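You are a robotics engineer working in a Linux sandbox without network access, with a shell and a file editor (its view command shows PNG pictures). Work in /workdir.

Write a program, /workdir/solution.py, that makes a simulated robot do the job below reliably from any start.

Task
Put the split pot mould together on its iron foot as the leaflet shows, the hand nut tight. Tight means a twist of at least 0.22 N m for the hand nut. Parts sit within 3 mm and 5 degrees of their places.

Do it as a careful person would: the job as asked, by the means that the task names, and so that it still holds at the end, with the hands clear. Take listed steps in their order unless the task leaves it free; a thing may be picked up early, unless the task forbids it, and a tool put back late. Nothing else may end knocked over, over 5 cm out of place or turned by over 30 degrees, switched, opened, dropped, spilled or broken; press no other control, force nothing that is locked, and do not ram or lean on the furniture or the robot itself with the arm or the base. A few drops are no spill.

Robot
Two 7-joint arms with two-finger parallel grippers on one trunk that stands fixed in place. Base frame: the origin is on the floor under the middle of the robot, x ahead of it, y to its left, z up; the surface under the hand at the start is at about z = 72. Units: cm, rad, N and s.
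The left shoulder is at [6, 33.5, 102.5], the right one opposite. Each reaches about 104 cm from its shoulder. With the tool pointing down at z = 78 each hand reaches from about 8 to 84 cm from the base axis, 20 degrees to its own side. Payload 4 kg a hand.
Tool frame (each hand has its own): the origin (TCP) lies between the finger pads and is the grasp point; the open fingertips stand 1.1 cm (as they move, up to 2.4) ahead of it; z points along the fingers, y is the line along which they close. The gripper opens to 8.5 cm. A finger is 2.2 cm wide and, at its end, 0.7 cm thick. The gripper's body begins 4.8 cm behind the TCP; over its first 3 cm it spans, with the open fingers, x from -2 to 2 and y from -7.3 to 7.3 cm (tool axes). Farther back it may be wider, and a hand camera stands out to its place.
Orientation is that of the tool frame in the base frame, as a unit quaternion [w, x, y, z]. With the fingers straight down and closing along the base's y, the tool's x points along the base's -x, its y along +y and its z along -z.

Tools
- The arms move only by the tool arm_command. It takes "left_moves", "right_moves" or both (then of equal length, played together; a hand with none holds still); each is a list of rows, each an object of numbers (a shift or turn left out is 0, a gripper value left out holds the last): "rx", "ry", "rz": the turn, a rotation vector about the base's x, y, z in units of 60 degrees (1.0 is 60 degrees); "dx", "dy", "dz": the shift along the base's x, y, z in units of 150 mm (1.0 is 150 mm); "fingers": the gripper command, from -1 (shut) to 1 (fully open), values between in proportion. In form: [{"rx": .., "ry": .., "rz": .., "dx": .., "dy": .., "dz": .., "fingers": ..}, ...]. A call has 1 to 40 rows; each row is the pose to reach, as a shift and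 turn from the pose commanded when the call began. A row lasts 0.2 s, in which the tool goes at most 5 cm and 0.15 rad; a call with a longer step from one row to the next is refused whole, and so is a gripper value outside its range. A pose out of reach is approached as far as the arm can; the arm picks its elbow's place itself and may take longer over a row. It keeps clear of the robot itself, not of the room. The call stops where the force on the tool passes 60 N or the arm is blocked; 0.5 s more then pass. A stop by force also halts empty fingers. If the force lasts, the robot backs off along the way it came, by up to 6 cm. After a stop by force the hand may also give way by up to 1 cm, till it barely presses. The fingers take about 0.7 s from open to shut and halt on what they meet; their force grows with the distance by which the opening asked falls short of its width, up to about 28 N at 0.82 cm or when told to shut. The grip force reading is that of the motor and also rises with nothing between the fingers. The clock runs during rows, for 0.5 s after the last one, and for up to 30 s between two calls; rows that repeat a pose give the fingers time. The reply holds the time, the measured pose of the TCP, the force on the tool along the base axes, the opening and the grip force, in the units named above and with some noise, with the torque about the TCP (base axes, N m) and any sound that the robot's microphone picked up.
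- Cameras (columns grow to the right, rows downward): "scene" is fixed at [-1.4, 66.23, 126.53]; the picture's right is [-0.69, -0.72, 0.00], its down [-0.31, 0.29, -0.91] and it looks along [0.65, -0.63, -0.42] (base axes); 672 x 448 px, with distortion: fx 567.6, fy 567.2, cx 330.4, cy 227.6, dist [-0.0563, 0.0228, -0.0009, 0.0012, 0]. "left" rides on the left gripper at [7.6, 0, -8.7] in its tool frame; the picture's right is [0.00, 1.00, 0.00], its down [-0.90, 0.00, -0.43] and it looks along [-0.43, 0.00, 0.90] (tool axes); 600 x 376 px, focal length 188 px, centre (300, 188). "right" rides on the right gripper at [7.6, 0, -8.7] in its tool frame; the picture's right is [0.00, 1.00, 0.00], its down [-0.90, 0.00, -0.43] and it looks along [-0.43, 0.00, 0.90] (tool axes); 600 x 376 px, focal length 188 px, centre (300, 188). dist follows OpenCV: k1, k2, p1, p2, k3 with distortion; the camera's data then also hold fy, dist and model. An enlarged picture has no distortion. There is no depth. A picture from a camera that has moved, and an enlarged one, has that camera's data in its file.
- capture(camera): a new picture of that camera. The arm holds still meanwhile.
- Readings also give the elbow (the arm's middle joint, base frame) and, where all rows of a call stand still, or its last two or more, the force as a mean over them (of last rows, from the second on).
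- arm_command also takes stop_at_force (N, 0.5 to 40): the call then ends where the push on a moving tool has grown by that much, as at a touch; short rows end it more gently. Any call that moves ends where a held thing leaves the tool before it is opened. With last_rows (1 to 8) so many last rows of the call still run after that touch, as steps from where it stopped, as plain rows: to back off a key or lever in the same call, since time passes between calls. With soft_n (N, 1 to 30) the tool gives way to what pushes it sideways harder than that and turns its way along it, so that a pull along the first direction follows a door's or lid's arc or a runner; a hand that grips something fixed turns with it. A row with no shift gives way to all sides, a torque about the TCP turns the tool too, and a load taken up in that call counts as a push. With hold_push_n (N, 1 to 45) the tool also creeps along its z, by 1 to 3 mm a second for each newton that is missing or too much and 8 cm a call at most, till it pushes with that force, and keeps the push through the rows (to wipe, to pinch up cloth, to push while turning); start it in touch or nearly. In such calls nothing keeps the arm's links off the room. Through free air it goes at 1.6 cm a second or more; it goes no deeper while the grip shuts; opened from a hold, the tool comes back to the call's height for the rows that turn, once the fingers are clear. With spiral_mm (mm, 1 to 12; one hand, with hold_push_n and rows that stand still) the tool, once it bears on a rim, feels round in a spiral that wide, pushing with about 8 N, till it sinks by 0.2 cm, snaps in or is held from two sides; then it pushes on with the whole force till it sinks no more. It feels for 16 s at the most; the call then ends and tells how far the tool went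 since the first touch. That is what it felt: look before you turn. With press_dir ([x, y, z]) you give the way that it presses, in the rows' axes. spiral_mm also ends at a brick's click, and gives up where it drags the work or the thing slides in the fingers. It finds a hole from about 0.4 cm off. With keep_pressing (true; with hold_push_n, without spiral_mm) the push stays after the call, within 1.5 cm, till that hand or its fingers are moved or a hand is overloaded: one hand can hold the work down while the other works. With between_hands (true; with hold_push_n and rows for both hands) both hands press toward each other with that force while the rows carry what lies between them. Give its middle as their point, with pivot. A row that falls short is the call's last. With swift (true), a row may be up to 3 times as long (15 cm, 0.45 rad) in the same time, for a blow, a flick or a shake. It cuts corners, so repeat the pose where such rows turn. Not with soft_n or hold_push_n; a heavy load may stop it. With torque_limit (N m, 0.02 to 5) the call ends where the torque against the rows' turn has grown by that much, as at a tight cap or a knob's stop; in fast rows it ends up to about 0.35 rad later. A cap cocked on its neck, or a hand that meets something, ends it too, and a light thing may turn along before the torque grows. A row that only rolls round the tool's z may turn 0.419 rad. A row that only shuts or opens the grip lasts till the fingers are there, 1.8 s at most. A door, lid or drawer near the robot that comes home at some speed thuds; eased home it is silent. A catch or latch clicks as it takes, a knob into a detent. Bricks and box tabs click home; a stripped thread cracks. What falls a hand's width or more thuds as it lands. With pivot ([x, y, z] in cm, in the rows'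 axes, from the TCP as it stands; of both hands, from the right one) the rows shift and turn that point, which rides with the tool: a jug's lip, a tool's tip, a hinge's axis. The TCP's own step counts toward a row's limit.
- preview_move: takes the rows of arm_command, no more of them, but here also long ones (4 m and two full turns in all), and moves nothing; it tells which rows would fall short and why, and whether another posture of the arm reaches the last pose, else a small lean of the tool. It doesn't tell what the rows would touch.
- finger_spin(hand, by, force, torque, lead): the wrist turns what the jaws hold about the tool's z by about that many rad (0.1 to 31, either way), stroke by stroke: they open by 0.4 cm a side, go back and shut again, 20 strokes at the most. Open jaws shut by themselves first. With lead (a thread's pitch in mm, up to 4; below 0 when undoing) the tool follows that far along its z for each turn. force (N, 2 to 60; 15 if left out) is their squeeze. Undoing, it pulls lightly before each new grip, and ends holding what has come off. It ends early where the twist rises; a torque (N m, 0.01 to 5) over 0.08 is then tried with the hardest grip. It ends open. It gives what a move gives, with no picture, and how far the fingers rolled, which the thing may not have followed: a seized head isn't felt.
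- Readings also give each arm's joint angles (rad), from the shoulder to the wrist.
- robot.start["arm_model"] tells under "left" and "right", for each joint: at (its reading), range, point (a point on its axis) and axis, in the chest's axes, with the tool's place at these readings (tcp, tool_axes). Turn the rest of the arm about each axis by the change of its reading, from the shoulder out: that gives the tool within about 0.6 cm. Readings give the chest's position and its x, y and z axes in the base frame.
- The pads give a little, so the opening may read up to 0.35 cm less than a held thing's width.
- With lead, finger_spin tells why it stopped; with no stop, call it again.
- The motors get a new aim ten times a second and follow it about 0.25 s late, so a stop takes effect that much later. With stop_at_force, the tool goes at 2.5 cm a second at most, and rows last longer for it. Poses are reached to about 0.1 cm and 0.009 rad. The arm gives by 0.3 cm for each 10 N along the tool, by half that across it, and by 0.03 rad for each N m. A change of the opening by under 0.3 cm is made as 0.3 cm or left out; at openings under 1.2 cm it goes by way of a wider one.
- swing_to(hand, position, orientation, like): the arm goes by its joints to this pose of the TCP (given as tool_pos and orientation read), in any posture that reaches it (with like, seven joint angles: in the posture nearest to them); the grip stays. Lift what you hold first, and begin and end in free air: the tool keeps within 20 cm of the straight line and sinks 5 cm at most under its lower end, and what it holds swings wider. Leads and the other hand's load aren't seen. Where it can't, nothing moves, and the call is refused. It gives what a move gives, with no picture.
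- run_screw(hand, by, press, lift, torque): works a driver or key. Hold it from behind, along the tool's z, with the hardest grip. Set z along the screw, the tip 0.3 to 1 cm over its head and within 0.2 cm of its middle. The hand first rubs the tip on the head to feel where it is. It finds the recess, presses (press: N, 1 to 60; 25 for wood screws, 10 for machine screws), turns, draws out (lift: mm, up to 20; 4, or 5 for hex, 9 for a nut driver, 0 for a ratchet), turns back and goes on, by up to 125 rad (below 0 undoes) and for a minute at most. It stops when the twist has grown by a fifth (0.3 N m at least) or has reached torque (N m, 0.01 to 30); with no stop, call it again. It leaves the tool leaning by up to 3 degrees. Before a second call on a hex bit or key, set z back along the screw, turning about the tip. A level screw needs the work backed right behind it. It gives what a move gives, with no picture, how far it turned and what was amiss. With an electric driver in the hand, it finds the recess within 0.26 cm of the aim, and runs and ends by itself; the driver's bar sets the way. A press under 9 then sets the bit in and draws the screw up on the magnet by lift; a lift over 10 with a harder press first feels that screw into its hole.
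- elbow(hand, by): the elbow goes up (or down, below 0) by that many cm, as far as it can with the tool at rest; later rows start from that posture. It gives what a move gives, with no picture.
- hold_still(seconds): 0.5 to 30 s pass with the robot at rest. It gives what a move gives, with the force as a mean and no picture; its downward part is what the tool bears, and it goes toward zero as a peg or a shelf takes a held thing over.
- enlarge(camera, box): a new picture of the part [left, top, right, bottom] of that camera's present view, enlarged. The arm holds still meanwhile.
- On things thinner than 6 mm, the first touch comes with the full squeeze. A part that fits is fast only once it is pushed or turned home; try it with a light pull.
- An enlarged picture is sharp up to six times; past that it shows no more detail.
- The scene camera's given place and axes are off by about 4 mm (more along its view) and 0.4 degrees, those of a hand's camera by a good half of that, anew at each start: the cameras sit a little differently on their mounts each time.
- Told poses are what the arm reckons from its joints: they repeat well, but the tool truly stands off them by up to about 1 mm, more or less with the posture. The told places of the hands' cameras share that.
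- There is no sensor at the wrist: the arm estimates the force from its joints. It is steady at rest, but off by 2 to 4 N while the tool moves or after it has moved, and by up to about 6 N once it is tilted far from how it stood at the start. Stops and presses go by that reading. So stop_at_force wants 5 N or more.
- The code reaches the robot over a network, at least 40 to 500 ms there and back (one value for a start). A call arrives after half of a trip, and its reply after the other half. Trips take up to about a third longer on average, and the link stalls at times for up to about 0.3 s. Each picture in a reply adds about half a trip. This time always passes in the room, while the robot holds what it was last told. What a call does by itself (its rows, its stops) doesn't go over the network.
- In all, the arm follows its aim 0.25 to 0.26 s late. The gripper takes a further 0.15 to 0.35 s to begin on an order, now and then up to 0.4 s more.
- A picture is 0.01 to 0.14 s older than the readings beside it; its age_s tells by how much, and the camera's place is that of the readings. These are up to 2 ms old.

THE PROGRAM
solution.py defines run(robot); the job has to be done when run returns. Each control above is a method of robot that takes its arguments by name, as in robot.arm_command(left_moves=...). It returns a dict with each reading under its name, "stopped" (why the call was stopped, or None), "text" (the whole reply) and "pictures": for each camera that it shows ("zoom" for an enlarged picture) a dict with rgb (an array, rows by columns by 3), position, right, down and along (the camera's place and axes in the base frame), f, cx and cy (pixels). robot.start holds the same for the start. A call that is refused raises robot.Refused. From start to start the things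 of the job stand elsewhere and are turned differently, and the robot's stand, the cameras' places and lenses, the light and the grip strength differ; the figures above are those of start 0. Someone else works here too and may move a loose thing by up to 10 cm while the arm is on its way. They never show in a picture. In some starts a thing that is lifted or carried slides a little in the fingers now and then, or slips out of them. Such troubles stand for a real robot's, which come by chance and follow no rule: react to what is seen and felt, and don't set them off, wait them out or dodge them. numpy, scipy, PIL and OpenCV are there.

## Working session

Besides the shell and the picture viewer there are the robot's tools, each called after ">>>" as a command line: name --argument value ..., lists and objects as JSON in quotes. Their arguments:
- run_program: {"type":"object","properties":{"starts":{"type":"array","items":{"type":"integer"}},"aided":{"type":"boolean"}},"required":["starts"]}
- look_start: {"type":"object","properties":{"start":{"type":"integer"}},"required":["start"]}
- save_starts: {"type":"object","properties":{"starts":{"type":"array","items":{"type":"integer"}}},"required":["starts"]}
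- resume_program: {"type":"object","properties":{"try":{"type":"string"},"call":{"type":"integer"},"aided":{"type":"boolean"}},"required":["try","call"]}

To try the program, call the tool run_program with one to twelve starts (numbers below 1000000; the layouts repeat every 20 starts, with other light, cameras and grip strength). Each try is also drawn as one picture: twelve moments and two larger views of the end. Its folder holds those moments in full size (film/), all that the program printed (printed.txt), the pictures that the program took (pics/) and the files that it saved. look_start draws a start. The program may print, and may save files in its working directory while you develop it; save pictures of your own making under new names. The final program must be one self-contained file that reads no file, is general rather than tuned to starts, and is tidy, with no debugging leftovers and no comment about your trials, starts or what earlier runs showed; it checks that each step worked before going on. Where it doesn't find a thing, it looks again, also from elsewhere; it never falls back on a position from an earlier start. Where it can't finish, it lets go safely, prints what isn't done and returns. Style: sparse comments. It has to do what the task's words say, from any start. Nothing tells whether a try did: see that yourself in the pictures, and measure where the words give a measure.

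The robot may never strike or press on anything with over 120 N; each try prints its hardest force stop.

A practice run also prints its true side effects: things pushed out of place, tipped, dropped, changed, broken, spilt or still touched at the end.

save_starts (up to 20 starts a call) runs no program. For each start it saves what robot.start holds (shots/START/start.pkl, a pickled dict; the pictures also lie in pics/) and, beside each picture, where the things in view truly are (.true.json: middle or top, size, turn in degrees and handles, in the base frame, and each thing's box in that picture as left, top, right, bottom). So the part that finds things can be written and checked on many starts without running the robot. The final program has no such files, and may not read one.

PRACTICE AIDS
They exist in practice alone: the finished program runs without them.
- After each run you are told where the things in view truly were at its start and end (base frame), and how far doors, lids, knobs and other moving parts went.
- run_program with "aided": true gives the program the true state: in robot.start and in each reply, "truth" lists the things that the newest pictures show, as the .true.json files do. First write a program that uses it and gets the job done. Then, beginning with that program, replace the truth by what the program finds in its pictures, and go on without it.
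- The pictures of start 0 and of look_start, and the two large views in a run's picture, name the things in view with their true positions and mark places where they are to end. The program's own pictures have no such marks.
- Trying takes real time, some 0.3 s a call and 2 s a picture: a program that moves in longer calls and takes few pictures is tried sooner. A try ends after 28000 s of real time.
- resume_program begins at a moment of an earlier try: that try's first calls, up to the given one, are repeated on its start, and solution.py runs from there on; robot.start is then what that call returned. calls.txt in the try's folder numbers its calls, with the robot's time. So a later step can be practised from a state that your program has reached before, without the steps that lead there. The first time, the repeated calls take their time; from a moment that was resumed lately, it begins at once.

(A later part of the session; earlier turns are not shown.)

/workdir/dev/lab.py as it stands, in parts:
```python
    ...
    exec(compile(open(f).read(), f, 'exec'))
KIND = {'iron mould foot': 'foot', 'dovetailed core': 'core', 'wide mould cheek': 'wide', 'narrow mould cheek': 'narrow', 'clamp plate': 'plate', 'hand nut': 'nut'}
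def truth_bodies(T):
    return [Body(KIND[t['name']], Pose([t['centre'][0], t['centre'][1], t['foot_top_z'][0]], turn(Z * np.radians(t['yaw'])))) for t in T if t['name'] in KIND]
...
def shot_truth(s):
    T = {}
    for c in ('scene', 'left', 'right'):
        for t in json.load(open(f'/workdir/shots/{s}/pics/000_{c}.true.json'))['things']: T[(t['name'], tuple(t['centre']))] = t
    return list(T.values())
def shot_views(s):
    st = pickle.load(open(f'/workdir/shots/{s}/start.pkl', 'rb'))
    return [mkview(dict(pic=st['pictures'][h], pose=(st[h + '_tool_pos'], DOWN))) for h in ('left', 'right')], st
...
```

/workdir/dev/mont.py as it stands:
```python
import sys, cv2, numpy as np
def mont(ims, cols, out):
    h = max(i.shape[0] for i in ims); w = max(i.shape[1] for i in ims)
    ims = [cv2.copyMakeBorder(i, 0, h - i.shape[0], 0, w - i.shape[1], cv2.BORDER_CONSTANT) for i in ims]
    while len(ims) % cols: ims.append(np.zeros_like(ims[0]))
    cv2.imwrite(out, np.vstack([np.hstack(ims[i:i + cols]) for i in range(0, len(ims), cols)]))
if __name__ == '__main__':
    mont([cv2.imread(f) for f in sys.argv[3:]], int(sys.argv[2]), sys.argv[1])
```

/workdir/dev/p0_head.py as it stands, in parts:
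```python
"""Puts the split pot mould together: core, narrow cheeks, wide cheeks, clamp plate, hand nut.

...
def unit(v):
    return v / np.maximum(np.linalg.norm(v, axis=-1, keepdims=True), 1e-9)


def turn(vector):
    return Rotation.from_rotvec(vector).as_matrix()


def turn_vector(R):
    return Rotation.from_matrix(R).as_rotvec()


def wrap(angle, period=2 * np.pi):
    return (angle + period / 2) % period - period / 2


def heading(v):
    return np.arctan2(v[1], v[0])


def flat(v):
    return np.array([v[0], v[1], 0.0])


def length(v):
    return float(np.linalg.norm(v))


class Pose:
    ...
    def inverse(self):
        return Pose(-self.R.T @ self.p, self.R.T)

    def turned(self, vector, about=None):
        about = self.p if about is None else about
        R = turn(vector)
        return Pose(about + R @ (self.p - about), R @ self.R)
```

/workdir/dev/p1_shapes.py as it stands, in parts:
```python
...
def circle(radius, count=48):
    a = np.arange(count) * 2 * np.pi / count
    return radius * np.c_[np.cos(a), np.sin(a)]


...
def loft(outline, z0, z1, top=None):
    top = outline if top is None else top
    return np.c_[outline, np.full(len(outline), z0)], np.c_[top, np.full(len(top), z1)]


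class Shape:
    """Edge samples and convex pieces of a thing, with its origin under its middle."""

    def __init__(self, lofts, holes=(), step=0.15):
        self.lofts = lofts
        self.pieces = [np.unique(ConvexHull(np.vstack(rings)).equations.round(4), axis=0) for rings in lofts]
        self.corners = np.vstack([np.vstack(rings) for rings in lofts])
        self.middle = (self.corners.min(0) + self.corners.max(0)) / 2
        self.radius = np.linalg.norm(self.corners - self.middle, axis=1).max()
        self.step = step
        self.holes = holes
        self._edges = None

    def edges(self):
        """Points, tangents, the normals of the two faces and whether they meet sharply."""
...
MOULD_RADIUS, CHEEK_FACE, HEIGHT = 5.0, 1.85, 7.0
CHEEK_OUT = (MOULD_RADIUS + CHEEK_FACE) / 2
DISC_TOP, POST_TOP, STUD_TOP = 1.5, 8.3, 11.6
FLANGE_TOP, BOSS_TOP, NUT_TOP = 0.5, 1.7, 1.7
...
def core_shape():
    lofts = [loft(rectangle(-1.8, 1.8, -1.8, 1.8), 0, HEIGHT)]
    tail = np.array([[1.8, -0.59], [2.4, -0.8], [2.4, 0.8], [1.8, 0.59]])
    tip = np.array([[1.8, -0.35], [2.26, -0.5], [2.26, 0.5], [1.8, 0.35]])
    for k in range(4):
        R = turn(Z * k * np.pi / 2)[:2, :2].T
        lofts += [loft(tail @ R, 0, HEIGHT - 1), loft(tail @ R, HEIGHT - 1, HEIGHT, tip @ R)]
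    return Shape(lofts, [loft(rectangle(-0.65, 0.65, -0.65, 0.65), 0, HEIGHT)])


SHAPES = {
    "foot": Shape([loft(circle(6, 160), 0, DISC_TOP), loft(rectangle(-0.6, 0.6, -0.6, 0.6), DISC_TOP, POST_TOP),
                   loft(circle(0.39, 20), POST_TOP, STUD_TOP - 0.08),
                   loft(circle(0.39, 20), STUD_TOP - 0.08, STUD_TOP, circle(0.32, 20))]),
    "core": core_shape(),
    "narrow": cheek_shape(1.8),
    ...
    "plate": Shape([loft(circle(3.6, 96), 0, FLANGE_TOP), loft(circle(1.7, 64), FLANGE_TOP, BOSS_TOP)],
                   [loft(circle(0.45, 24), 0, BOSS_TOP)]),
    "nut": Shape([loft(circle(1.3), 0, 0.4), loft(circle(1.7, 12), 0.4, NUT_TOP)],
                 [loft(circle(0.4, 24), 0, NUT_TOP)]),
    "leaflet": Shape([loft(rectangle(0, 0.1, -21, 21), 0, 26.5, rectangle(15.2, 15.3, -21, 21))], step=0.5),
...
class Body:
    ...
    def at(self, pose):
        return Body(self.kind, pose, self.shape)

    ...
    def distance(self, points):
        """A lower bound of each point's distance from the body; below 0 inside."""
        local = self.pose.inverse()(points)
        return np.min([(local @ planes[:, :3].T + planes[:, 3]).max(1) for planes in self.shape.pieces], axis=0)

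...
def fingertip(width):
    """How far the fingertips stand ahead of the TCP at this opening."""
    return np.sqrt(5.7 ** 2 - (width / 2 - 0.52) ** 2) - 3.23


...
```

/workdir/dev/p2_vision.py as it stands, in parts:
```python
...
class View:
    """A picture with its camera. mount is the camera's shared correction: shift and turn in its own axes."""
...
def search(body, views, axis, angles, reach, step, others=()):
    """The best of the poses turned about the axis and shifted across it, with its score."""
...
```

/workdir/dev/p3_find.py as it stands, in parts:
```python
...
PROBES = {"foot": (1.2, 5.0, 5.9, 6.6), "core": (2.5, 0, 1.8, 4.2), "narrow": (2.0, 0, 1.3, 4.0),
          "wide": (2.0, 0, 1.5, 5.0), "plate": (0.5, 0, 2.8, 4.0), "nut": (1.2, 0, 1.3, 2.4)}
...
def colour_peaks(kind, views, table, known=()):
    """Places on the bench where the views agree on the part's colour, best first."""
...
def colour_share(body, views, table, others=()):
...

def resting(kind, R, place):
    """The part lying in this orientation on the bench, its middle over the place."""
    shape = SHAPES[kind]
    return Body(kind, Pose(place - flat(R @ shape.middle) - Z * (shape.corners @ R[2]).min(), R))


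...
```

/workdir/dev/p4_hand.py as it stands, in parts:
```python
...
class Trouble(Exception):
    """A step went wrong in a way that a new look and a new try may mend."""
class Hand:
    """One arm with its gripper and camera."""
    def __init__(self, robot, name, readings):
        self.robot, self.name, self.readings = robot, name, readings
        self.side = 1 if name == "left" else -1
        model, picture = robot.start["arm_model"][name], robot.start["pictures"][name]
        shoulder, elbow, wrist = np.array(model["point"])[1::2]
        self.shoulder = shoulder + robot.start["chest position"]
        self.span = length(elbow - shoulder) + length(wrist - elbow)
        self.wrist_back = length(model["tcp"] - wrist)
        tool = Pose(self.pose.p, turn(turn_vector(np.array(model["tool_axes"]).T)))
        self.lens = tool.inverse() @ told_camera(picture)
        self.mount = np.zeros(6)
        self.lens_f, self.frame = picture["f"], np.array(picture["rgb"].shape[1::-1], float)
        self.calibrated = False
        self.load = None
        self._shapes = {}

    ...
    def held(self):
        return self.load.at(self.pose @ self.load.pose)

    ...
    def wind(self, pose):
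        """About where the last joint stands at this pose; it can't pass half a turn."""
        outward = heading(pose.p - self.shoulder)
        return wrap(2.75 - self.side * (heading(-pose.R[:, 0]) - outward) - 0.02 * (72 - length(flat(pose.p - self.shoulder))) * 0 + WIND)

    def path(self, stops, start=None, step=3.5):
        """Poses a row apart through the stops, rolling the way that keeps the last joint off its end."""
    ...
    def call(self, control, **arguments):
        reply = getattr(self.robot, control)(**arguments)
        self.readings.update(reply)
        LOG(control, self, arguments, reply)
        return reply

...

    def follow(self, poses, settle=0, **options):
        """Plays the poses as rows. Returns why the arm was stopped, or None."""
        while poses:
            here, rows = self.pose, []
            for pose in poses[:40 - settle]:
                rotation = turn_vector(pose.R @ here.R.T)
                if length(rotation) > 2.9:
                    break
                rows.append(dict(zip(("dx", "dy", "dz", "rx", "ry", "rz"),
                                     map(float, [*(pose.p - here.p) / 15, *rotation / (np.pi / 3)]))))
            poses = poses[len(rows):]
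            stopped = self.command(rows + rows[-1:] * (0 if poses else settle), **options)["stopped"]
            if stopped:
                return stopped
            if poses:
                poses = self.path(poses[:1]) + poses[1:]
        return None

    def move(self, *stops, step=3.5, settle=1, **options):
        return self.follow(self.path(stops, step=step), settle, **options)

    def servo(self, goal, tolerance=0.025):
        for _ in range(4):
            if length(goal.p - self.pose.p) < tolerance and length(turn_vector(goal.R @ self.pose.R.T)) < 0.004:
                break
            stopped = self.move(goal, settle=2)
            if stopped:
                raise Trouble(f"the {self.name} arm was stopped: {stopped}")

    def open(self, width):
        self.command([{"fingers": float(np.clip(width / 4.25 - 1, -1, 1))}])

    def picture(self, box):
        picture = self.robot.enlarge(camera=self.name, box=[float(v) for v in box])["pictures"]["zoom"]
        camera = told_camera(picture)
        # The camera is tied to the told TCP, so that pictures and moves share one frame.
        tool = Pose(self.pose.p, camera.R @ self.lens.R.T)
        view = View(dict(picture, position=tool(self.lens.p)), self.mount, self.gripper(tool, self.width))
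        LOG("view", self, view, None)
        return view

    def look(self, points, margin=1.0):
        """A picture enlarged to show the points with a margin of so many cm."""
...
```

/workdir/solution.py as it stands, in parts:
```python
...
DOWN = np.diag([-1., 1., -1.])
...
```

```bash
cd /workdir/dev; python - <<'EOF'
import re
s=open('p4_hand.py').read()
s=s.replace('''        return wrap(2.75 - self.side * (heading(-pose.R[:, 0]) - outward) - 0.02 * (72 - length(flat(pose.p - self.shoulder))) * 0 + WIND)''','''        return wrap(2.9 - self.side * (heading(pose.R[:, 1]) - np.pi / 2 - outward))''')
s=s.replace('''        LOG(control, self, arguments, reply)\n''','').replace('''        view = View(dict(picture, position=tool(self.lens.p)), self.mount, self.gripper(tool, self.width))
        LOG("view", self, view, None)
        return view
''','''        return View(dict(picture, position=tool(self.lens.p)), self.mount, self.gripper(tool, self.width))
''')
s=s.replace('''    def follow(self, poses, settle=0, **options):
        """Plays the poses as rows. Returns why the arm was stopped, or None."""
        while poses:
            here, rows = self.pose, []
            for pose in poses[:40 - settle]:
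                rotation = turn_vector(pose.R @ here.R.T)
                if length(rotation) > 2.9:
                    break
                rows.append(dict(zip(("dx", "dy", "dz", "rx", "ry", "rz"),
                                     map(float, [*(pose.p - here.p) / 15, *rotation / (np.pi / 3)]))))
            poses = poses[len(rows):]
''','''    def row(self, pose):
        here = self.pose
        change = [*(pose.p - here.p) / 15, *turn_vector(pose.R @ here.R.T) / (np.pi / 3)]
        return dict(zip(("dx", "dy", "dz", "rx", "ry", "rz"), map(float, change)))

    def follow(self, poses, settle=0, **options):
        """Plays the poses as rows. Returns why the arm was stopped, or None."""
        while poses:
            rows = []
            for pose in poses[:40 - settle]:
                if length(turn_vector(pose.R @ self.pose.R.T)) > 2.9:
                    break
                rows.append(self.row(pose))
            poses = poses[len(rows):]
''')
open('p4_hand.py','w').write(s)

s=open('p1_shapes.py').read()
s=s.replace("def __init__(self, lofts, holes=(), step=0.15):\n        self.lofts = lofts","def __init__(self, lofts, holes=(), step=0.15, symmetry=1):\n        self.lofts, self.symmetry = lofts, symmetry")
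s=s.replace("0.65, 0.65), 0, HEIGHT)])","0.65, 0.65), 0, HEIGHT)], symmetry=4)")
s=s.replace("STUD_TOP, circle(0.32, 20))]),","STUD_TOP, circle(0.32, 20))], symmetry=4),")
s=s.replace("[loft(circle(0.45, 24), 0, BOSS_TOP)]),","[loft(circle(0.45, 24), 0, BOSS_TOP)], symmetry=72),")
s=s.replace("[loft(circle(0.4, 24), 0, NUT_TOP)]),","[loft(circle(0.4, 24), 0, NUT_TOP)], symmetry=12),")
s=re.sub(r'SYMMETRY = .*\n','',s)
open('p1_shapes.py','w').write(s)
EOF
cat > p3_find.py.new <<'EOF'
EOF
rm p3_find.py.new
python - <<'EOF'
s=open('/workdir/dev/p3_find.py').read()
a=s.index('def resting(')
s=s[:a]+'''def resting(model, place):
    """The body as it is turned, set down on the bench with its middle over the place."""
    shape, R = model.shape, model.pose.R
    return model.at(Pose(place - flat(R @ shape.middle) - Z * (shape.corners @ R[2]).min(), R))


def turns(body, step):
    return np.arange(0, 2 * np.pi / (body.shape.symmetry if body.lean < 0.1 else 1) - 0.01, step)


def match_at(model, place, views, others, reach):
    """The best fit of a part that rests in this way near the place: the body and its score."""
    body, _ = search(resting(model, place), views, Z, turns(model, 0.17), reach, 0.3, others)
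    body, _ = fit(body, views, RESTING, others, reaches=(0.5, 0.3))
    return search(body, views, Z, [0], 0.4, 0.2, others)


def find(model, views, table, known, count=1):
    """Up to count standing parts like the model that are clear of the known bodies."""
    kind, found = model.kind, []
    for place in colour_peaks(kind, views, table, known):
        if any(body.distance(place[None] + Z * PROBES[kind][0])[0] < 0.3 for body in known + [b for _, b in found]):
            continue
        body, score = match_at(model, place, views, known, 3.6 if kind == "wide" else 1.8)
        score *= np.sqrt(colour_share(body, views, table, known))
        if score > 0.25:
            found.append((score, body))
        if sum(score > 0.5 for score, _ in found) >= count:
            break
    chosen = []
    for _, body in sorted(found, key=lambda entry: -entry[0]):
        if all(length(flat(body.middle - other.middle)) > 2.8 for other in chosen + known):
            chosen.append(body)
    return chosen[:count]


def find_leaflet(views, table):
    tiles = [Body("leaflet", Pose([x, y, table])) for x in (56, 68, 80) for y in range(-24, 40, 12)]
    body, score = max((search(tile, views, Z, np.arange(-0.36, 0.37, 0.06), 7, 0.7) for tile in tiles), key=lambda entry: entry[1])
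    body, score = search(fit(body, views, RESTING, reaches=(1, 0.6))[0], views, Z, [0], 0.7, 0.7)
    return body if score > 0.15 else None


'''
open('/workdir/dev/p3_find.py','w').write(s)
EOF
cat > p5_job.py <<'EOF'
# ---------------------------------------------------------------- the job

ORDER = ("core", "narrow", "narrow", "wide", "wide", "plate", "nut")
NAMES = {"foot": "iron foot", "core": "core", "narrow": "narrow cheek", "wide": "wide cheek",
         "plate": "clamp plate", "nut": "hand nut"}
CORE_TOP = DISC_TOP + HEIGHT
SEAT_HEIGHT = {"core": DISC_TOP, "narrow": DISC_TOP, "wide": DISC_TOP, "plate": CORE_TOP, "nut": CORE_TOP + BOSS_TOP}
SURVEYS = ({"left": [(46, 28), (58, 12)], "right": [(46, -20), (58, -6)]},
           {"left": [(36, 36), (40, 10), (62, 30)], "right": [(34, -26), (40, -4), (62, -26)]})
IN_HAND = np.array([0.5, 0.5, 0.5, 0.1, 0.1, 0.1])
TWIST = 0.4


def upright(place, yaw):
    return Pose(place, turn(Z * yaw))


def yaw_of(body):
    return heading(body.pose.R[:, 0])


class Grip:
    """A way to hold a part: the tool's pose in the part's frame, and the part's width there."""

    def __init__(self, tips, yaw, width, tilt=0.0):
        R = turn(Z * yaw) @ DOWN @ turn(Y * tilt)
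        self.pose = Pose(np.array(tips) + Z * 1.1 * abs(np.sin(tilt)) - R[:, 2] * fingertip(width), R)
        self.width, self.tilt = width, tilt
        self.opening = width + 1.4


def grips(kind):
    quarter = np.pi / 2
    ways = {"core": [((0, 0, HEIGHT - 2.6), k * quarter, 4.8) for k in range(4)],
            "narrow": [((-0.1, 0, HEIGHT - 2.6), yaw, 3.6) for yaw in (0, np.pi)],
            "wide": [((-0.03, y, HEIGHT - 1.6), yaw, 3.09) for y in (-1.9, 1.9) for yaw in (-quarter, quarter)],
            "plate": [((0, 0, FLANGE_TOP + 0.2), k * np.pi / 6, 3.4) for k in range(12)],
            "nut": [((0, 0, 0.35), (k + 0.5) * np.pi / 6, 3.28) for k in range(12)]}[kind]
    return [Grip(*way, tilt) for way in ways for tilt in ((0,) if kind == "nut" else (0, -0.25, 0.25))]


class Job:
    def __init__(self, robot):
        self.robot = robot
        readings = dict(robot.start)
        self.hands = [Hand(robot, name, readings) for name in ("left", "right")]
        self.table = 72.0
        self.leaflet = self.foot = None
        self.loose, self.fitted = [], []

    # ---- what stands where

    def mould(self):
        """The bare foot and the parts on it, each as a body of its own."""
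        return [Body("foot", self.foot.pose)] + [part.at(self.foot.pose @ part.pose) for part in self.fitted]

    def obstacles(self, *but):
        bodies = [self.leaflet, self.foot, *self.loose]
        return [body for body in bodies if body is not None and not any(body is other for other in but)]

    def note_fitted(self, part):
        self.fitted.append(part.at(self.foot.pose.inverse() @ part.pose))
        lofts = SHAPES["foot"].lofts + [(body.pose(low), body.pose(high)) for body in self.fitted for low, high in body.shape.lofts]
        self.foot = Body("foot", self.foot.pose, Shape(lofts))

    def missing(self):
        kinds = list(ORDER[len(self.fitted):])
        for hand in self.hands:
            if hand.load:
                kinds.remove(hand.load.kind)
        return kinds

    def survey(self):
        """Finds the foot and the loose parts, from further places if the first don't show them."""
        views = []
        for places in SURVEYS:
            for hand in self.hands:
                self.take_turn(hand)
                for x, y in places[hand.name]:
                    self.travel(hand, Pose([x, y, self.table + 32], DOWN))
                    views.append(hand.picture(hand.frame[[0, 1, 0, 1]] * [0.18, 0, 0.82, 0.64]))
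            if self.leaflet is None:
                scene = self.robot.enlarge(camera="scene", box=[0, 0, *self.robot.start["pictures"]["scene"]["rgb"].shape[1::-1]])
                self.leaflet = find_leaflet(views + [View(scene["pictures"]["zoom"], np.zeros(6))], self.table)
            known = [self.leaflet] if self.leaflet else []
            feet = find(self.foot.at(Pose()) if self.foot else Body("foot", Pose()), views, self.table, known)
            if not feet:
                continue
            self.foot, self.loose = feet[0], []
            wanted = self.missing()
            for kind in dict.fromkeys(wanted):
                self.loose += find(Body(kind, Pose()), views, self.table, self.obstacles(), wanted.count(kind))
            if len(self.loose) == len(wanted):
                return
        if not feet:
            raise Trouble("the iron foot can't be seen")

    def measure(self, hand, body, others, spread=STANDING, reach=1.5, angles=(0,)):
        """The body as a close picture shows it, or None where it isn't near its expected place."""
        view = hand.look(body.pose(body.shape.corners), reach / 2 + 0.3)
        others = others + ([hand.held] if hand.load else [])
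        trial, _ = search(body, [view], Z, angles, reach, 0.2, others)
        trial, support = fit(trial, [view], spread, others)
        return trial if support > 0.55 else None

    def calibrate(self, hand):
        """Learns how the hand's camera sits, and the bench's height, from looks at the foot all round."""
        centre = self.foot.pose.p
        outward = heading(centre - hand.shoulder)
        views = []
        for roll, height, aside in ((0.9, 30, 7.6), (0.9, 18, 0), (2.0, 18, 7.6), (3.1, 18, 7.6), (4.2, 18, 5), (3.1, 30, 7.6)):
            R = turn(Z * (outward + hand.side * roll)) @ DOWN
            goal = Pose(centre - aside * R[:, 0] + Z * height, R)
            while hand.slack(goal) < 2 or self.clearance(hand, goal, hand.width, self.obstacles()) < 2:
                goal += 2 * unit(flat(hand.shoulder - centre))
            self.travel(hand, goal)
            views.append(hand.look(self.foot.pose(self.foot.shape.corners)))
        others = self.obstacles(self.foot)
        foot, _ = search(self.foot, views, Z, turns(self.foot, 0.12) if not self.fitted else [0], 1.2, 0.3, others)
        before = hand.mount.copy()
        foot, _ = fit(foot, views, np.array([3, 3, 1, 0.002, 0.002, 1]), others, (0.8, 0.6, 0.4, 0.3, 0.2, 0.12, 0.08, 0.06), True)
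        if min(fit(foot, [view], RESTING / 100, others, (0.08,))[1] for view in views) < 0.5:
            hand.mount[:] = before
            raise Trouble("the iron foot isn't where it was seen")
        hand.calibrated = True
        self.loose = [part.at(part.pose + Z * (foot.pose.p[2] - self.table)) for part in self.loose]
        self.foot, self.table = foot.at(upright(foot.pose.p, yaw_of(foot))), foot.pose.p[2]

    # ---- moving about

    def clearance(self, hand, pose, width, bodies):
        gripper = hand.gripper(pose, width)
        points = pose(gripper.shape.edges()[0])
        gap = 10.0
        for body in bodies:
            near = points[np.linalg.norm(points - body.middle, axis=1) < body.shape.radius + 3]
            if len(near):
                gap = min(gap, body.distance(near).min(), gripper.distance(body.pose(body.shape.edges()[0][::8])).min())
        return gap

    def raised(self, hand, pose, load=None):
        """The pose, lifted where needed so that fingers and load pass over the stud."""
        load = load or hand.load
        lowest = pose.p[2] - 3.0
        if load:
            lowest = min(lowest, (pose @ load.pose)(load.shape.corners)[:, 2].min())
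        return pose + Z * max(0.0, self.table + STUD_TOP + 1.2 - lowest)

    def travel(self, hand, goal):
        """Up, across and down to a pose in free air, round the leaflet."""
        start, end = self.raised(hand, hand.pose), self.raised(hand, goal)
        leaflet = [self.leaflet] if self.leaflet else []
        back = -self.leaflet.pose.R[:, 0] if self.leaflet else -X
        for detour in (0, 4, 8, 12, 16):
            across = hand.path([start + detour * back, end + detour * back, end], start)
            if all(hand.slack(pose) > 0 and self.clearance(hand, pose, hand.width, leaflet) > 1.5 for pose in across[1:-2]):
                break
        else:
            detour = 0
        stopped = hand.move(start, start + detour * back, end + detour * back, end, goal, settle=2)
        if stopped:
            raise Trouble(f"the {hand.name} arm was stopped on its way: {stopped}")
        if length(hand.pose.p - goal.p) > 0.6 or length(turn_vector(goal.R @ hand.pose.R.T)) > 0.06:
            raise Trouble(f"the {hand.name} arm doesn't reach {goal.p.round(1)}")

    def park(self, hand):
        goal = Pose([30, 44 * hand.side, self.table + 34], turn(Z * 0.9 * hand.side) @ DOWN)
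        if length(hand.pose.p - goal.p) > 2:
            self.travel(hand, goal)

    def take_turn(self, hand):
        self.park(self.hands[self.hands[0] is hand])

    # ---- planning

    def strain(self, hand, pose):
        slack, wind = hand.slack(pose), abs(hand.wind(pose))
        if slack < 0.6 or wind > 2.8:
            return np.inf
        return 0.3 * max(0, 5 - slack) ** 2 + 8 * max(0, wind - 2.0) ** 2

    def crowding(self, hand, pose, width, bodies):
        gap = self.clearance(hand, pose, width, bodies)
        return np.inf if gap < 0.25 else 3 * max(0, 1.5 - gap) ** 2

    def seats(self, kind):
        """The poses in which the next part may end."""
        foot, *parts = self.mould()
        place = foot.pose.p + Z * SEAT_HEIGHT[kind]
        if kind == "core":
            return [upright(place, yaw_of(foot) + k * np.pi / 2) for k in range(4)]
        if kind in ("plate", "nut"):
            return [upright(place, k * np.pi / 6) for k in range(12)]
        core, *cheeks = parts
        seats = [upright(place, yaw_of(core) + k * np.pi / 2) @ Pose(X * CHEEK_OUT) for k in range(4)]
        seats = [seat for seat in seats if all(length(seat.p - cheek.pose.p) > 2 for cheek in cheeks)]
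        return [seat for seat in seats if len(cheeks) != 1 or length(seat.p - cheeks[0].pose.p) > 6]

    def viewpoint(self, hand, seat, load):
        """Where the hand, turned as it will be at the seat, looks straight down on the mould."""
        pose = self.raised(hand, seat @ load.pose.inverse(), load)
        lens = pose(hand.lens.p)
        ahead = unit(flat(lens - pose.p))
        reaches = ((pose @ load.pose)(load.shape.corners) - lens) @ ahead
        return pose + flat(self.foot.pose.p - lens) - ahead * max(0, reaches.max() + 3.5)

    def put_cost(self, hand, seat, load, width):
        put = seat @ load.pose.inverse()
        poses = put, self.raised(hand, put, load), self.viewpoint(hand, seat, load)
        cost = max(self.strain(hand, pose) for pose in poses)
        if np.isfinite(cost):
            cost += self.crowding(hand, put, width + 1, self.obstacles(self.foot))
            cost += self.crowding(hand, poses[2], width, self.obstacles(self.foot))
        return cost

    def take_cost(self, hand, part, grip):
        take = part.pose @ grip.pose
        cost = max(self.strain(hand, pose) for pose in (take, self.raised(hand, take, part.at(grip.pose.inverse()))))
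        if np.isfinite(cost):
            cost += self.crowding(hand, take, grip.opening, self.obstacles(part))
        return cost + 8 * abs(grip.tilt) + 0.02 * abs(take.p[1] - hand.shoulder[1]) + (not hand.calibrated)

    def plan(self, parts, hands):
        """The easiest hand, part, grip and seat."""
        options = [(self.take_cost(hand, part, grip), hand, part, grip)
                   for hand in hands for part in parts for grip in grips(part.kind)]
        best, least = None, np.inf
        for cost, hand, part, grip in sorted(options, key=lambda option: option[0]):
            if cost >= least:
                break
            for seat in self.seats(part.kind):
                total = cost + self.put_cost(hand, seat, part.at(grip.pose.inverse()), grip.width)
                total += 0.1 * abs(hand.wind(seat @ grip.pose) - hand.wind(part.pose @ grip.pose))
                if total < least:
                    best, least = (hand, part, grip, seat), total
        return best

    # ---- picking up

    def pick(self, kind):
        """Picks up a part of this kind. Returns the hand and the seat that it can take the part to."""
        for _ in range(5):
            parts = [part for part in self.loose if part.kind == kind]
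            if not parts:
                raise Trouble(f"no {NAMES[kind]} can be seen")
            plan = self.plan(parts, self.hands)
            if plan is None:
                raise Trouble(f"neither hand can take the {NAMES[kind]} to the mould")
            hand, part, grip, seat = plan
            self.take_turn(hand)
            if not hand.calibrated:
                self.calibrate(hand)
                continue
            self.travel(hand, self.raised(hand, part.pose @ grip.pose))
            seen = self.measure(hand, part, self.obstacles(part), angles=turns(part, 0.12))
            if seen is None:
                raise Trouble(f"the {NAMES[kind]} isn't where it was seen")
            spin = wrap(yaw_of(seen) - yaw_of(part), 2 * np.pi / part.shape.symmetry)
            seen = seen.at(seen.pose.turned(seen.pose.R[:, 2] * (spin - wrap(yaw_of(seen) - yaw_of(part)))))
            self.loose[self.loose.index(part)] = seen
            if abs(spin) < 0.3 and np.isfinite(self.take_cost(hand, seen, grip)):
                self.grasp(hand, seen, grip)
                return hand, seat
        raise Trouble(f"the {NAMES[kind]} can't be picked up")

    def grasp(self, hand, part, grip):
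        stand = upright([*part.pose.p[:2], self.table], yaw_of(part))
        take = stand + flat(part.pose(grip.pose.p) - stand(grip.pose.p))
        take = take @ grip.pose
        hand.open(grip.opening)
        over = take + Z * (part.pose(part.shape.corners)[:, 2].max() + 3.2 - take.p[2])
        stopped = hand.move(over) or hand.move(take, step=0.5, stop_at_force=8)
        if stopped:
            raise Trouble(f"the fingers met something beside the {NAMES[part.kind]}")
        hand.servo(take, 0.04)
        hand.open(0)
        if abs(hand.width - grip.width + 0.15) > 0.45:
            hand.open(grip.opening)
            raise Trouble(f"the fingers didn't close on the {NAMES[part.kind]}")
        self.loose.remove(part)
        hand.load = part.at(hand.pose.inverse() @ part.pose)
        hand.move(hand.pose + Z, step=0.5, settle=0)

    def check_load(self, hand, others=()):
        """Sees how the part now sits in the fingers."""
        part = hand.held
        view = hand.look(part.pose(part.shape.corners), 0.6)
        part, _ = search(part, [view], hand.pose.R[:, 1], np.arange(-3, 4) * 0.05, 0.8, 0.16)
        part, support = fit(part, [view], IN_HAND, reaches=(0.2, 0.12, 0.08, 0.05, 0.04))
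        if support < 0.5:
            raise Trouble(f"the {NAMES[part.kind]} doesn't sit in the fingers as it should")
        hand.load = part.at(hand.pose.inverse() @ part.pose)

    # ---- putting on

    def sight(self, hand, seat):
        """Looks at the mould from above. Returns the seat as it truly stands."""
        kind = hand.load.kind
        self.travel(hand, self.viewpoint(hand, seat, hand.load))
        before = self.foot
        foot = self.measure(hand, before, self.obstacles(before), angles=np.arange(-2, 3) * 0.05)
        if foot is None:
            raise Trouble("the iron foot isn't where it was seen")
        self.foot = foot.at(upright([*foot.pose.p[:2], self.table], yaw_of(foot)))
        seat = self.foot.pose @ before.pose.inverse() @ seat
        if kind in ("narrow", "wide"):
            bare, core, *cheeks = self.mould()
            core = self.measure(hand, core, [bare, *cheeks], reach=0.2)
            if core is None:
                raise Trouble("the core can't be made out")
            yaw = yaw_of(core) + np.round(wrap(heading(seat.R[:, 0]) - yaw_of(core)) / (np.pi / 2)) * np.pi / 2
            return upright([*core.pose(Z * HEIGHT)[:2], seat.p[2]], yaw) @ Pose(X * CHEEK_OUT)
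        return seat + flat(foot.pose(Z * (POST_TOP if kind == "core" else STUD_TOP)) - seat.p)

    def carry(self, hand, *poses, **options):
        """Moves the held part through the poses."""
        return hand.move(*[pose @ hand.load.pose.inverse() for pose in poses], **options)

    def height_over(self, hand, seat):
        return hand.held.pose.p[2] - seat.p[2]

    def insert(self, hand, seat):
        kind = hand.load.kind
        out = seat.R[:, 0] * (kind in ("narrow", "wide"))
        entry = {"core": POST_TOP - DISC_TOP, "plate": STUD_TOP - CORE_TOP, "nut": STUD_TOP - CORE_TOP - BOSS_TOP}.get(kind, HEIGHT)
        over = seat + Z * (self.table + STUD_TOP + 0.8 - seat.p[2]) + 0.25 * out
        self.carry(hand, over)
        self.check_load(hand)
        if kind != "plate" and kind != "nut":
            if self.carry(hand, seat + Z * (entry + 0.5) + 0.25 * out, step=0.5, stop_at_force=6):
                raise Trouble(f"the {NAMES[kind]} met something over the mould")
        hand.servo((seat + Z * (entry + 0.4) + 0.25 * out) @ hand.load.pose.inverse())
        way = [seat + Z * (entry - 0.3) + 0.25 * out, seat + Z * (entry - 0.9) + 0.02 * out]
        end = 1.85 if kind == "wide" else -0.3
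        if kind == "nut":
            way, end = [], entry - 0.5
        stopped = self.carry(hand, *way, step=0.15, settle=0, stop_at_force=6) if way else None
        stopped = stopped or self.carry(hand, seat + Z * end + 0.02 * out, step=0.3, settle=0, stop_at_force=6)
        left = self.height_over(hand, seat)
        if kind != "nut" and left > max(end, 0) + 0.4:
            raise Trouble(f"the {NAMES[kind]} sticks {left:.1f} cm above its seat")

    def release(self, hand):
        hand.open(hand.width + 0.9)
        hand.load = None
        hand.move(self.raised(hand, hand.pose), step=1.5)

    def tighten(self, hand):
        for _ in range(6):
            reply = hand.call("finger_spin", hand=hand.name, by=31, force=15, torque=TWIST, lead=1.25)
            if reply["stopped"]:
                break

    def add(self, kind):
        hand, seat = self.pick(kind)
        self.travel(hand, self.raised(hand, hand.pose))
        self.check_load(hand)
        seat = self.sight(hand, seat)
        self.insert(hand, seat)
        if kind == "nut":
            self.tighten(hand)
        self.release(hand)
        part = self.measure(hand, Body(kind, seat), self.mould(), np.array([0.05, 0.05, 0.5, 0.01, 0.01, 0.1]), reach=0.2)
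        self.note_fitted(Body(kind, seat))


def run(robot):
    job = Job(robot)
    try:
        job.survey()
        for kind in ORDER:
            job.add(kind)
    except (Trouble, robot.Refused) as trouble:
        print("Not done:", trouble)
EOF
cat > devlog.py <<'EOF'


# ---------------------------------------------------------------- development log (not in the final file)
import pickle as _pk, time as _time, traceback as _tb, sys as _sys
np.set_printoptions(suppress=True, linewidth=220, precision=2)
_LOG = dict(views=[], calls=[], fits=[])
_T = {"truth": [], "t": 0.0}
_K = {'iron mould foot': 'foot', 'dovetailed core': 'core', 'wide mould cheek': 'wide', 'narrow mould cheek': 'narrow', 'clamp plate': 'plate', 'hand nut': 'nut'}
def _say(*a):
    print(f"[{len(_LOG['calls'])} {_T['t']:.0f}s]", *a, file=_OUT, flush=True)
_OUT = open("dev.txt", "w")
def _show(b): return f"{b.kind} {b.pose.p.round(2)} yaw {np.degrees(heading(b.pose.R[:,0])):.1f} lean {np.degrees(b.lean):.1f}"
def _true(b):
    c = [t for t in _T["truth"] if _K.get(t["name"]) == b.kind]
    if not c: return ""
    t = min(c, key=lambda t: length(t["centre"] - b.middle))
    return f" | true {t['centre'][:2]} z{t['foot_top_z']} yaw {t['yaw']} tilt {t['tilt']}"
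class _Spy:
    def __init__(s, robot): s._r = robot; s.start = robot.start; s.Refused = robot.Refused
    def __getattr__(s, name):
        f = getattr(s._r, name)
        def g(**kw):
            try: r = f(**kw)
            except s._r.Refused as e:
                _say("REFUSED", name, e); raise
            _T["t"] = r.get("time", _T["t"])
            if r.get("truth"): _T["truth"] = r["truth"]
            _LOG["calls"].append((name, kw, {k: v for k, v in r.items() if k not in ("pictures", "text")}))
            if name in ("enlarge", "capture"): return r
            h = kw.get("hand") or ("left" if "left_moves" in kw else "right")
            opts = {k: v for k, v in kw.items() if not k.endswith("_moves") and k != "hand"}
            if name == "preview_move":
                _say(name, h, r["text"][:300]); return r
            _say("  ", name if name != "arm_command" else f"cmd{len(kw[h + '_moves'])}", h[0], opts or "", np.array(r[h + "_tool_pos"]), "F", np.array(r[h + "_contact_force"]), "M", np.array(r[h + "_moment"]), "w", r[h + "_width"], "j7", r[h + "_joint angles"][6], "STOP " + str(r["stopped"]) if r["stopped"] else "", *[f"{k}={v}" for k, v in r.items() if not k.startswith(("left", "right", "chest")) and k not in ("pictures", "text", "truth", "time", "stopped")])
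            if name != "arm_command" or "spiral_mm" in kw: _say("     TEXT", [l for l in r["text"].split("\n") if not l.startswith(("left_", "right_", "chest", "time", "truth"))][:4])
            return r
        return g
_pic0 = Hand.picture
def _pic(self, box):
    v = _pic0(self, box); v.number = len(_LOG["views"])
    _LOG["views"].append(dict(jpg=cv2.imencode(".png", v.rgb)[1], f=v.f, centre=v.centre, told=(v.told.p, v.told.R), mount=self.mount.copy(), hand=self.name, tool=(self.pose.p, self.pose.R), width=self.width, truth=_T["truth"], call=len(_LOG["calls"])))
    return v
Hand.picture = _pic
_fit0 = fit
def fit(body, views, spread=RESTING, others=(), *a, **k):
    b, s = _fit0(body, views, spread, others, *a, **k)
    who = _sys._getframe(1).f_code.co_name
    if who not in ("match_at", "find_leaflet"):
        _say(f"fit/{who}/{_sys._getframe(2).f_code.co_name} v{[getattr(v, 'number', -1) for v in views]} {_show(b)} support {s:.2f}{_true(b)}")
        pack = lambda b: (b.kind, b.pose.p, b.pose.R, None if b.shape is SHAPES.get(b.kind) else b.shape.lofts)
        _LOG["fits"].append(dict(who=who, views=[getattr(v, 'number', -1) for v in views], start=pack(body), body=pack(b), others=[pack(o) for o in others], support=s, spread=spread))
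    return b, s
def _trace(name, after=None):
    f = getattr(Job, name)
    def g(self, *a, **k):
        t = _time.process_time()
        _say(">", name, *[x if isinstance(x, str) else x.name for x in a if isinstance(x, (str, Hand))])
        try: r = f(self, *a, **k)
        except Trouble as e:
            _say("TROUBLE in", name, e); raise
        if after: _say("<", name, f"cpu {_time.process_time() - t:.1f}", after(self, r, *a))
        return r
    setattr(Job, name, g)
def _plan_text(j, r, *a):
    if r is None: return None
    h, p, g, s = r[:4]
    return f"{h.name} {_show(p)} grip {g.pose.p} tilt {g.tilt} seat {s.p} {np.degrees(heading(s.R[:,0])):.0f} wind {h.wind(p.pose @ g.pose):.2f} {h.wind(s @ g.pose):.2f} slack {h.slack(p.pose @ g.pose):.1f} {h.slack(s @ g.pose):.1f}"
_trace("survey", lambda j, r, *a: "\n      ".join(_show(b) for b in j.obstacles()))
_trace("calibrate", lambda j, r, h: f"mount {h.mount[:3].round(3).tolist()} {(h.mount[3:] * 1000).round(1).tolist()} table {j.table:.2f}")
_trace("plan", _plan_text)
_trace("check_load", lambda j, r, h, *a: f"load {h.load.pose.p.round(3).tolist()} axis {h.load.pose.R[:, 2].round(3).tolist()} x {h.load.pose.R[:, 0].round(3).tolist()}")
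_trace("sight", lambda j, r, *a: f"seat {r.p.round(3).tolist()} {np.degrees(heading(r.R[:,0])):.2f}")
_trace("insert", lambda j, r, h, s: f"left {j.height_over(h, s):.2f}")
for _n in ("add", "grasp", "release", "tighten"): _trace(_n)
_run0 = run
def run(robot):
    try:
        _run0(_Spy(robot))
    except Exception:
        _say(_tb.format_exc()); print(_tb.format_exc()[-600:])
    finally:
        _say("cpu", _time.process_time())
        _pk.dump(_LOG, open("log.pkl", "wb"))
EOF
cat > build.sh <<'EOF'
#!/bin/sh
cd /workdir/dev
if [ "$1" = final ]; then cat p[0-9]_*.py > ../solution.py; else cat p[0-9]_*.py devlog.py $1 > ../solution.py; fi
python -m py_compile ../solution.py && rm -rf ../__pycache__
EOF
chmod +x build.sh; for f in p[0-4]_*.py; do python - "$f" <<'EOF'
import sys
f=sys.argv[1]; s=open(f).read().rstrip('\n')+'\n\n\n'; open(f,'w').write(s)
EOF
done; ./build.sh; grep -n SYMMETRY *.py
cat > /tmp/t7.py <<'EOF'
exec(open('/workdir/dev/lab.py').read())
class Fake:
    def __init__(s,st): s.start=st
def leaf(T):
    tl=[t for t in T if t['name']=='leaflet']
    if not tl: return None
    R=turn(Z*np.radians(tl[0]['yaw']+90)); return Body('leaflet',Pose(np.array([*tl[0]['centre'][:2],72])-R[:,0]*9.65,R))
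if __name__=='__main__':
  for s in range(20):
    st=pickle.load(open(f'/workdir/shots/{s}/start.pkl','rb')); T=shot_truth(s); B=truth_bodies(T)
    j=Job(Fake(st)); j.leaflet=leaf(T); j.foot=[b for b in B if b.kind=='foot'][0]; j.loose=[b for b in B if b.kind!='foot']
    out=[]; t0=time.time()
    for kind in ORDER:
        parts=[p for p in j.loose if p.kind==kind]
        r=j.plan(parts,j.hands)
        if r is None:
            out.append(kind+' NONE'); j.loose.remove(parts[0]); j.note_fitted(Body(kind,j.seats(kind)[0])); continue
        h,p,g,seat=r; 
        out.append(f"{kind[:2]} {h.name[0]} t{g.tilt:.2f} c{j.take_cost(h,p,g):.1f}+{j.put_cost(h,seat,p.at(g.pose.inverse()),g.width):.1f}")
        h.calibrated=True
        j.loose.remove(p); j.note_fitted(Body(kind,seat))
    print(s,j.leaflet is not None,*out,f'{time.time()-t0:.1f}s',sep=' | ',flush=True)
EOF
python /tmp/t7.py
```

```text
Traceback (most recent call last):
  File "/tmp/t7.py", line 15, in <module>
    r=j.plan(parts,j.hands)
  File "/workdir/dev/p5_job.py", line 232, in plan
    total = cost + self.put_cost(hand, seat, part.at(grip.pose.inverse()), grip.width)
                   ~~~~~~~~~~~~~^^^^^^^^^^^^^^^^^^^^^^^^^^^^^^^^^^^^^^^^^^^^^^^^^^^^^^
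  File "/workdir/dev/p5_job.py", line 209, in put_cost
    poses = put, self.raised(hand, put, load), self.viewpoint(hand, seat, load)
                                               ~~~~~~~~~~~~~~^^^^^^^^^^^^^^^^^^
  File "/workdir/dev/p5_job.py", line 205, in viewpoint
    return pose + flat(self.foot.pose.p - lens) - ahead * max(0, reaches.max() + 3.5)
           ~~~~~~~~~~~~~~~~~~~~~~~~~~~~~~~~~~~~~^~~~~~~~~~~~~~~~~~~~~~~~~~~~~~~~~~~~~
TypeError: unsupported operand type(s) for -: 'Pose' and 'float'
```

```bash
cd /workdir/dev; sed -i 's/return pose + flat(self.foot.pose.p - lens) - ahead \* max(0, reaches.max() + 3.5)/return pose + (flat(self.foot.pose.p - lens) - ahead * max(0, reaches.max() + 3.5))/' p5_job.py; python /tmp/t7.py
```

```text
0 | False | co r t0.00 c1.5+0.0 | na r t0.00 c0.3+0.0 | na l t0.00 c1.6+0.0 | wi l t0.00 c0.5+0.0 | wi r t0.00 c2.8+0.0 | pl l t0.00 c0.3+0.0 | nu l t0.00 c0.2+0.0 | 2.8s
1 | True | co r t0.00 c1.3+0.0 | na r t0.00 c0.3+0.0 | na r t0.00 c0.5+0.0 | wi r t0.00 c0.6+0.0 | wi l t0.00 c1.2+0.0 | pl l t0.00 c0.5+0.0 | nu l t0.00 c0.4+0.0 | 4.4s
2 | True | co r t0.00 c1.4+0.0 | na r t0.00 c0.4+0.0 | na r t0.00 c0.4+0.0 | wi l t0.00 c1.1+0.0 | wi l t0.00 c0.4+0.6 | pl l t0.00 c0.3+0.0 | nu l t0.00 c0.2+0.0 | 4.0s
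3 | False | co r t0.00 c1.3+0.0 | na r t0.00 c0.3+0.0 | na r t0.25 c2.5+0.0 | wi l t0.00 c1.3+0.0 | wi l t0.00 c0.6+0.0 | pl l t0.00 c0.4+0.0 | nu l t0.00 c0.2+0.0 | 3.9s
4 | True | co r t0.00 c1.5+0.0 | na r t0.00 c0.4+0.0 | na r t0.00 c0.7+0.0 | wi r t0.00 c1.0+0.0 | wi l t0.00 c1.1+0.0 | pl l t0.00 c0.4+0.0 | nu l t0.00 c0.1+0.0 | 2.9s
5 | True | co r t0.00 c1.6+0.0 | na r t0.00 c0.5+0.0 | na r t0.00 c0.5+0.4 | wi l t0.00 c1.1+0.0 | wi l t0.00 c0.4+0.0 | pl l t0.00 c0.2+0.0 | nu l t0.00 c0.1+0.0 | 3.9s
6 | False | co r t0.25 c3.3+0.0 | na l t0.00 c1.8+0.0 | na r t0.25 c3.0+1.7 | wi l t0.00 c0.1+0.0 | wi l t0.00 c3.2+0.0 | pl l t0.00 c0.3+0.0 | nu l t0.00 c0.1+0.0 | 3.9s
7 | True | co r t0.00 c1.8+0.0 | na r t0.00 c0.4+0.0 | na r t0.00 c0.7+1.0 | wi l t0.00 c1.0+0.0 | wi l t0.25 c2.3+0.0 | pl l t0.00 c0.2+0.0 | nu r t0.00 c0.7+0.0 | 3.4s
8 | False | co r t0.00 c1.1+0.0 | na r t0.00 c0.3+0.0 | na r t0.00 c0.4+0.0 | wi r t0.00 c0.6+0.0 | wi l t0.00 c1.3+0.6 | pl l t0.00 c0.4+0.0 | nu l t0.00 c0.4+0.0 | 3.4s
9 | True | co r t0.00 c1.5+0.0 | na r t0.00 c0.1+0.0 | na r t0.00 c0.1+0.0 | wi r t0.00 c0.8+0.0 | wi l t0.00 c1.3+0.0 | pl l t0.00 c0.6+0.0 | nu l t0.00 c0.3+0.0 | 3.0s
10 | False | co l t0.00 c1.3+0.0 | na l t0.00 c0.7+0.0 | na r t0.25 c6.4+0.9 | wi l t0.00 c0.1+0.1 | wi l t0.00 c0.2+1.0 | pl l t0.00 c0.1+0.0 | nu l t0.00 c0.0+0.0 | 2.4s
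11 | True | co r t0.00 c1.2+0.0 | na r t0.00 c0.8+0.0 | na l t0.00 c1.6+0.0 | wi l t0.00 c0.5+0.0 | wi l t0.25 c2.2+0.0 | pl l t0.00 c0.4+0.1 | nu r t0.00 c0.5+0.0 | 4.0s
12 | False | co r t0.00 c1.5+0.0 | na r t0.00 c0.1+0.0 | na r t0.00 c0.3+0.0 | wi r t0.00 c1.0+0.0 | wi l t0.00 c1.5+0.0 | pl l t0.00 c0.5+0.0 | nu r t0.00 c1.3+0.0 | 5.0s
13 | True | co r t0.00 c1.4+0.0 | na r t0.00 c0.3+0.0 | na r t0.00 c0.6+0.0 | wi l t0.00 c1.2+0.0 | wi l t0.00 c0.4+0.0 | pl l t0.00 c0.3+0.0 | nu l t0.00 c0.5+0.0 | 3.9s
14 | False | co r t0.00 c1.4+0.0 | na r t0.00 c0.4+0.0 | na r t0.00 c2.1+0.0 | wi l t0.00 c1.2+0.0 | wi l t-0.25 c2.3+1.1 | pl l t0.00 c0.6+0.0 | nu l t0.00 c0.2+0.0 | 2.8s
15 | False | co r t0.00 c1.2+0.0 | na r t0.00 c0.3+0.0 | na r t0.00 c0.4+1.4 | wi r t0.00 c0.9+0.0 | wi l t0.00 c1.2+0.5 | pl l t0.00 c0.4+0.0 | nu r t0.00 c0.7+0.0 | 4.4s
16 | True | co l t0.00 c1.2+0.0 | na l t0.00 c0.7+0.0 | na l t0.00 c4.1+0.0 | wi l t0.00 c0.0+0.0 | wi l t0.00 c0.3+0.1 | pl l t0.00 c0.3+0.0 | nu l t0.00 c0.0+0.0 | 2.2s
17 | True | co r t0.00 c1.4+0.0 | na r t0.00 c0.2+0.0 | na r t0.00 c0.7+0.0 | wi r t0.00 c0.8+0.0 | wi l t0.00 c1.1+0.0 | pl l t0.00 c0.4+0.0 | nu l t0.00 c0.3+0.0 | 3.4s
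18 | False | co l t0.00 c1.6+0.0 | na r t0.00 c1.1+0.0 | na r t0.00 c0.4+0.0 | wi l t0.00 c0.3+0.0 | wi l t0.00 c0.5+0.0 | pl l t0.00 c0.5+0.0 | nu l t0.00 c0.3+0.0 | 2.7s
19 | False | co l t0.00 c1.5+0.0 | na l t0.00 c1.0+0.0 | na r t0.00 c1.2+0.0 | wi l t0.00 c0.1+0.0 | wi l t0.00 c0.4+0.0 | pl l t0.00 c0.3+0.0 | nu l t0.00 c0.1+0.0 | 2.4s
```

```bash
cd /workdir/dev; ./build.sh
```

```text
(no output)
```

>>> run_program --starts '[9]' --aided true

```text
start 9: the program ran to its end; ended at 22 s after 9 calls; force stops 0; side effects: none; picture: runs/007_start9/film.png
truly, at the start (base frame, cm): iron mould foot middle [49.3, -11.8, 77.8], turned -142.0 degrees; dovetailed core middle [35.6, -6.8, 75.5], turned 9.0 degrees; wide mould cheek middle [48.2, 6.7, 75.5], turned -103.0 degrees; wide mould cheek middle [54.2, 17.6, 75.5], turned 148.0 degrees; narrow mould cheek middle [37.6, -28.5, 75.5], turned 177.0 degrees; narrow mould cheek middle [44.5, -26.5, 75.5], turned -46.0 degrees; clamp plate middle [36.1, 3.9, 72.8], turned -100.0 degrees; hand nut middle [34.2, 17.8, 72.8], turned -161.0 degrees; trigger of the sprayer middle [61.2, -50.1, 89.1], turned to -0.0 degrees (shut 0.0, open 20.0); spray head of the water sprayer middle [60.8, -52.3, 83.1], turned -100.0 degrees; small bristle brush middle [62.0, -40.0, 73.7], turned 105.0 degrees; water sprayer middle [60.5, -54.0, 79.8], turned -100.0 degrees; blank plywood tag middle [43.0, 24.0, 72.1], turned -90.0 degrees; sanding block middle [67.0, -24.0, 73.5], turned 80.0 degrees; leaflet middle [74.3, 6.2, 85.3], turned -94.0 degrees
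truly, at the end (base frame, cm): iron mould foot middle [49.3, -11.8, 77.8], turned -142.0 degrees; dovetailed core middle [35.6, -6.8, 75.5], turned 9.0 degrees; wide mould cheek middle [48.2, 6.7, 75.5], turned -103.0 degrees; wide mould cheek middle [54.2, 17.6, 75.5], turned 148.0 degrees; narrow mould cheek middle [37.6, -28.5, 75.5], turned 177.0 degrees; narrow mould cheek middle [44.5, -26.5, 75.5], turned -46.0 degrees; clamp plate middle [36.1, 3.9, 72.8], turned -100.0 degrees; hand nut middle [34.2, 17.8, 72.8], turned -161.0 degrees; rubber stamp middle [39.0, 39.0, 75.9], turned 90.0 degrees; leaflet middle [74.3, 6.2, 85.3], turned -94.0 degrees; sanding block middle [67.0, -24.0, 73.5], turned 80.0 degrees; ink pad middle [43.0, 52.0, 72.8], turned -90.0 degrees; blank plywood tag middle [43.0, 24.0, 72.1], turned -90.0 degrees; small bristle brush middle [62.0, -40.0, 73.7], turned 105.0 degrees; trigger of the sprayer middle [61.2, -50.1, 89.1], turned to -0.0 degrees (shut 0.0, open 20.0); kitchen scale tare button middle [36.4, 74.5, 73.9], slid to -0.0 (shut 0.0, open 0.2)
truly, parts that move: trigger of the sprayer turns from 0 (shut) to 20 (open) degrees: -0 at the start, -0 to -0 on the way, -0 at the end; kitchen scale tare button slides from 0 (shut) to 2 (open) mm: -0 at the start, -0 to -0 on the way, -0 at the end
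Not done: the right arm doesn't reach [ 58.  -6. 104.]
```

```bash
cd /workdir; cat runs/007_start9/dev.txt; grep -n "j7\|joint" runs/005_start2*/printed.txt | head -3; python - <<'EOF'
import pickle
L=pickle.load(open('runs/007_start9/log.pkl','rb'))
for n,kw,r in L['calls']:
    if n=='arm_command': print(r['left_joint angles'], r['right_joint angles'], r['right_orientation'])
EOF
```

```text
[0 0s] > survey
[1 3s]    cmd13 r  [ 30.   -44.05 106.03] F [0.8 0.  0.7] M [-0.19  0.16 -0.17] w 8.52 j7 1.855 
[2 6s]    cmd12 l  [ 46.02  27.99 103.99] F [-0.6 -0.7  0.5] M [ 0.17 -0.35  0.01] w 8.52 j7 2.894 
[4 10s]    cmd12 l  [ 57.98  11.96 103.96] F [-0.5 -0.1  0.3] M [ 0.03 -0.11  0.1 ] w 8.52 j7 2.592 
[6 15s]    cmd19 l  [ 29.97  44.02 106.04] F [-0.3  0.4  0.1] M [-0.05 -0.34  0.  ] w 8.52 j7 2.691 
[7 19s]    cmd15 r  [ 45.97 -20.01 103.93] F [0.2 0.2 0.4] M [-0.2  -0.13 -0.01] w 8.52 j7 2.189 
[9 22s]    cmd12 r  [ 56.04  -8.5  104.  ] F [ 0.9 -0.1  0.2] M [-0.35  0.07 -0.38] w 8.52 j7 2.14 
[9 22s] TROUBLE in survey the right arm doesn't reach [ 58.  -6. 104.]
[9 22s] cpu 0.51332642
[0.145, 0.339, -0.529, 1.253, 0.168, 1.593, 2.496] [1.33, -0.614, 1.047, 1.929, 0.522, 1.557, 1.855] [-0.001, 0.436, 0.9, 0.0]
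[-0.225, 0.276, -0.456, 1.588, 0.124, 1.307, 2.894] [1.33, -0.614, 1.047, 1.929, 0.522, 1.557, 1.855] [-0.001, 0.436, 0.9, 0.0]
[0.182, 0.668, -0.447, 0.983, 0.271, 1.541, 2.592] [1.33, -0.614, 1.047, 1.929, 0.522, 1.557, 1.855] [-0.001, 0.436, 0.9, 0.0]
[-0.525, -0.096, -0.082, 1.904, -0.005, 1.335, 2.691] [1.33, -0.614, 1.047, 1.929, 0.522, 1.557, 1.855] [-0.001, 0.436, 0.9, 0.0]
[-0.525, -0.096, -0.08, 1.904, -0.005, 1.335, 2.691] [2.562, -0.672, 1.628, 1.58, 0.668, 1.524, 2.189] [0.001, 0.0, 1.0, 0.002]
[-0.525, -0.096, -0.08, 1.904, -0.005, 1.335, 2.69] [3.061, -0.949, 1.672, 1.045, 0.979, 1.791, 2.14] [0.001, 0.001, 1.0, 0.001]
```

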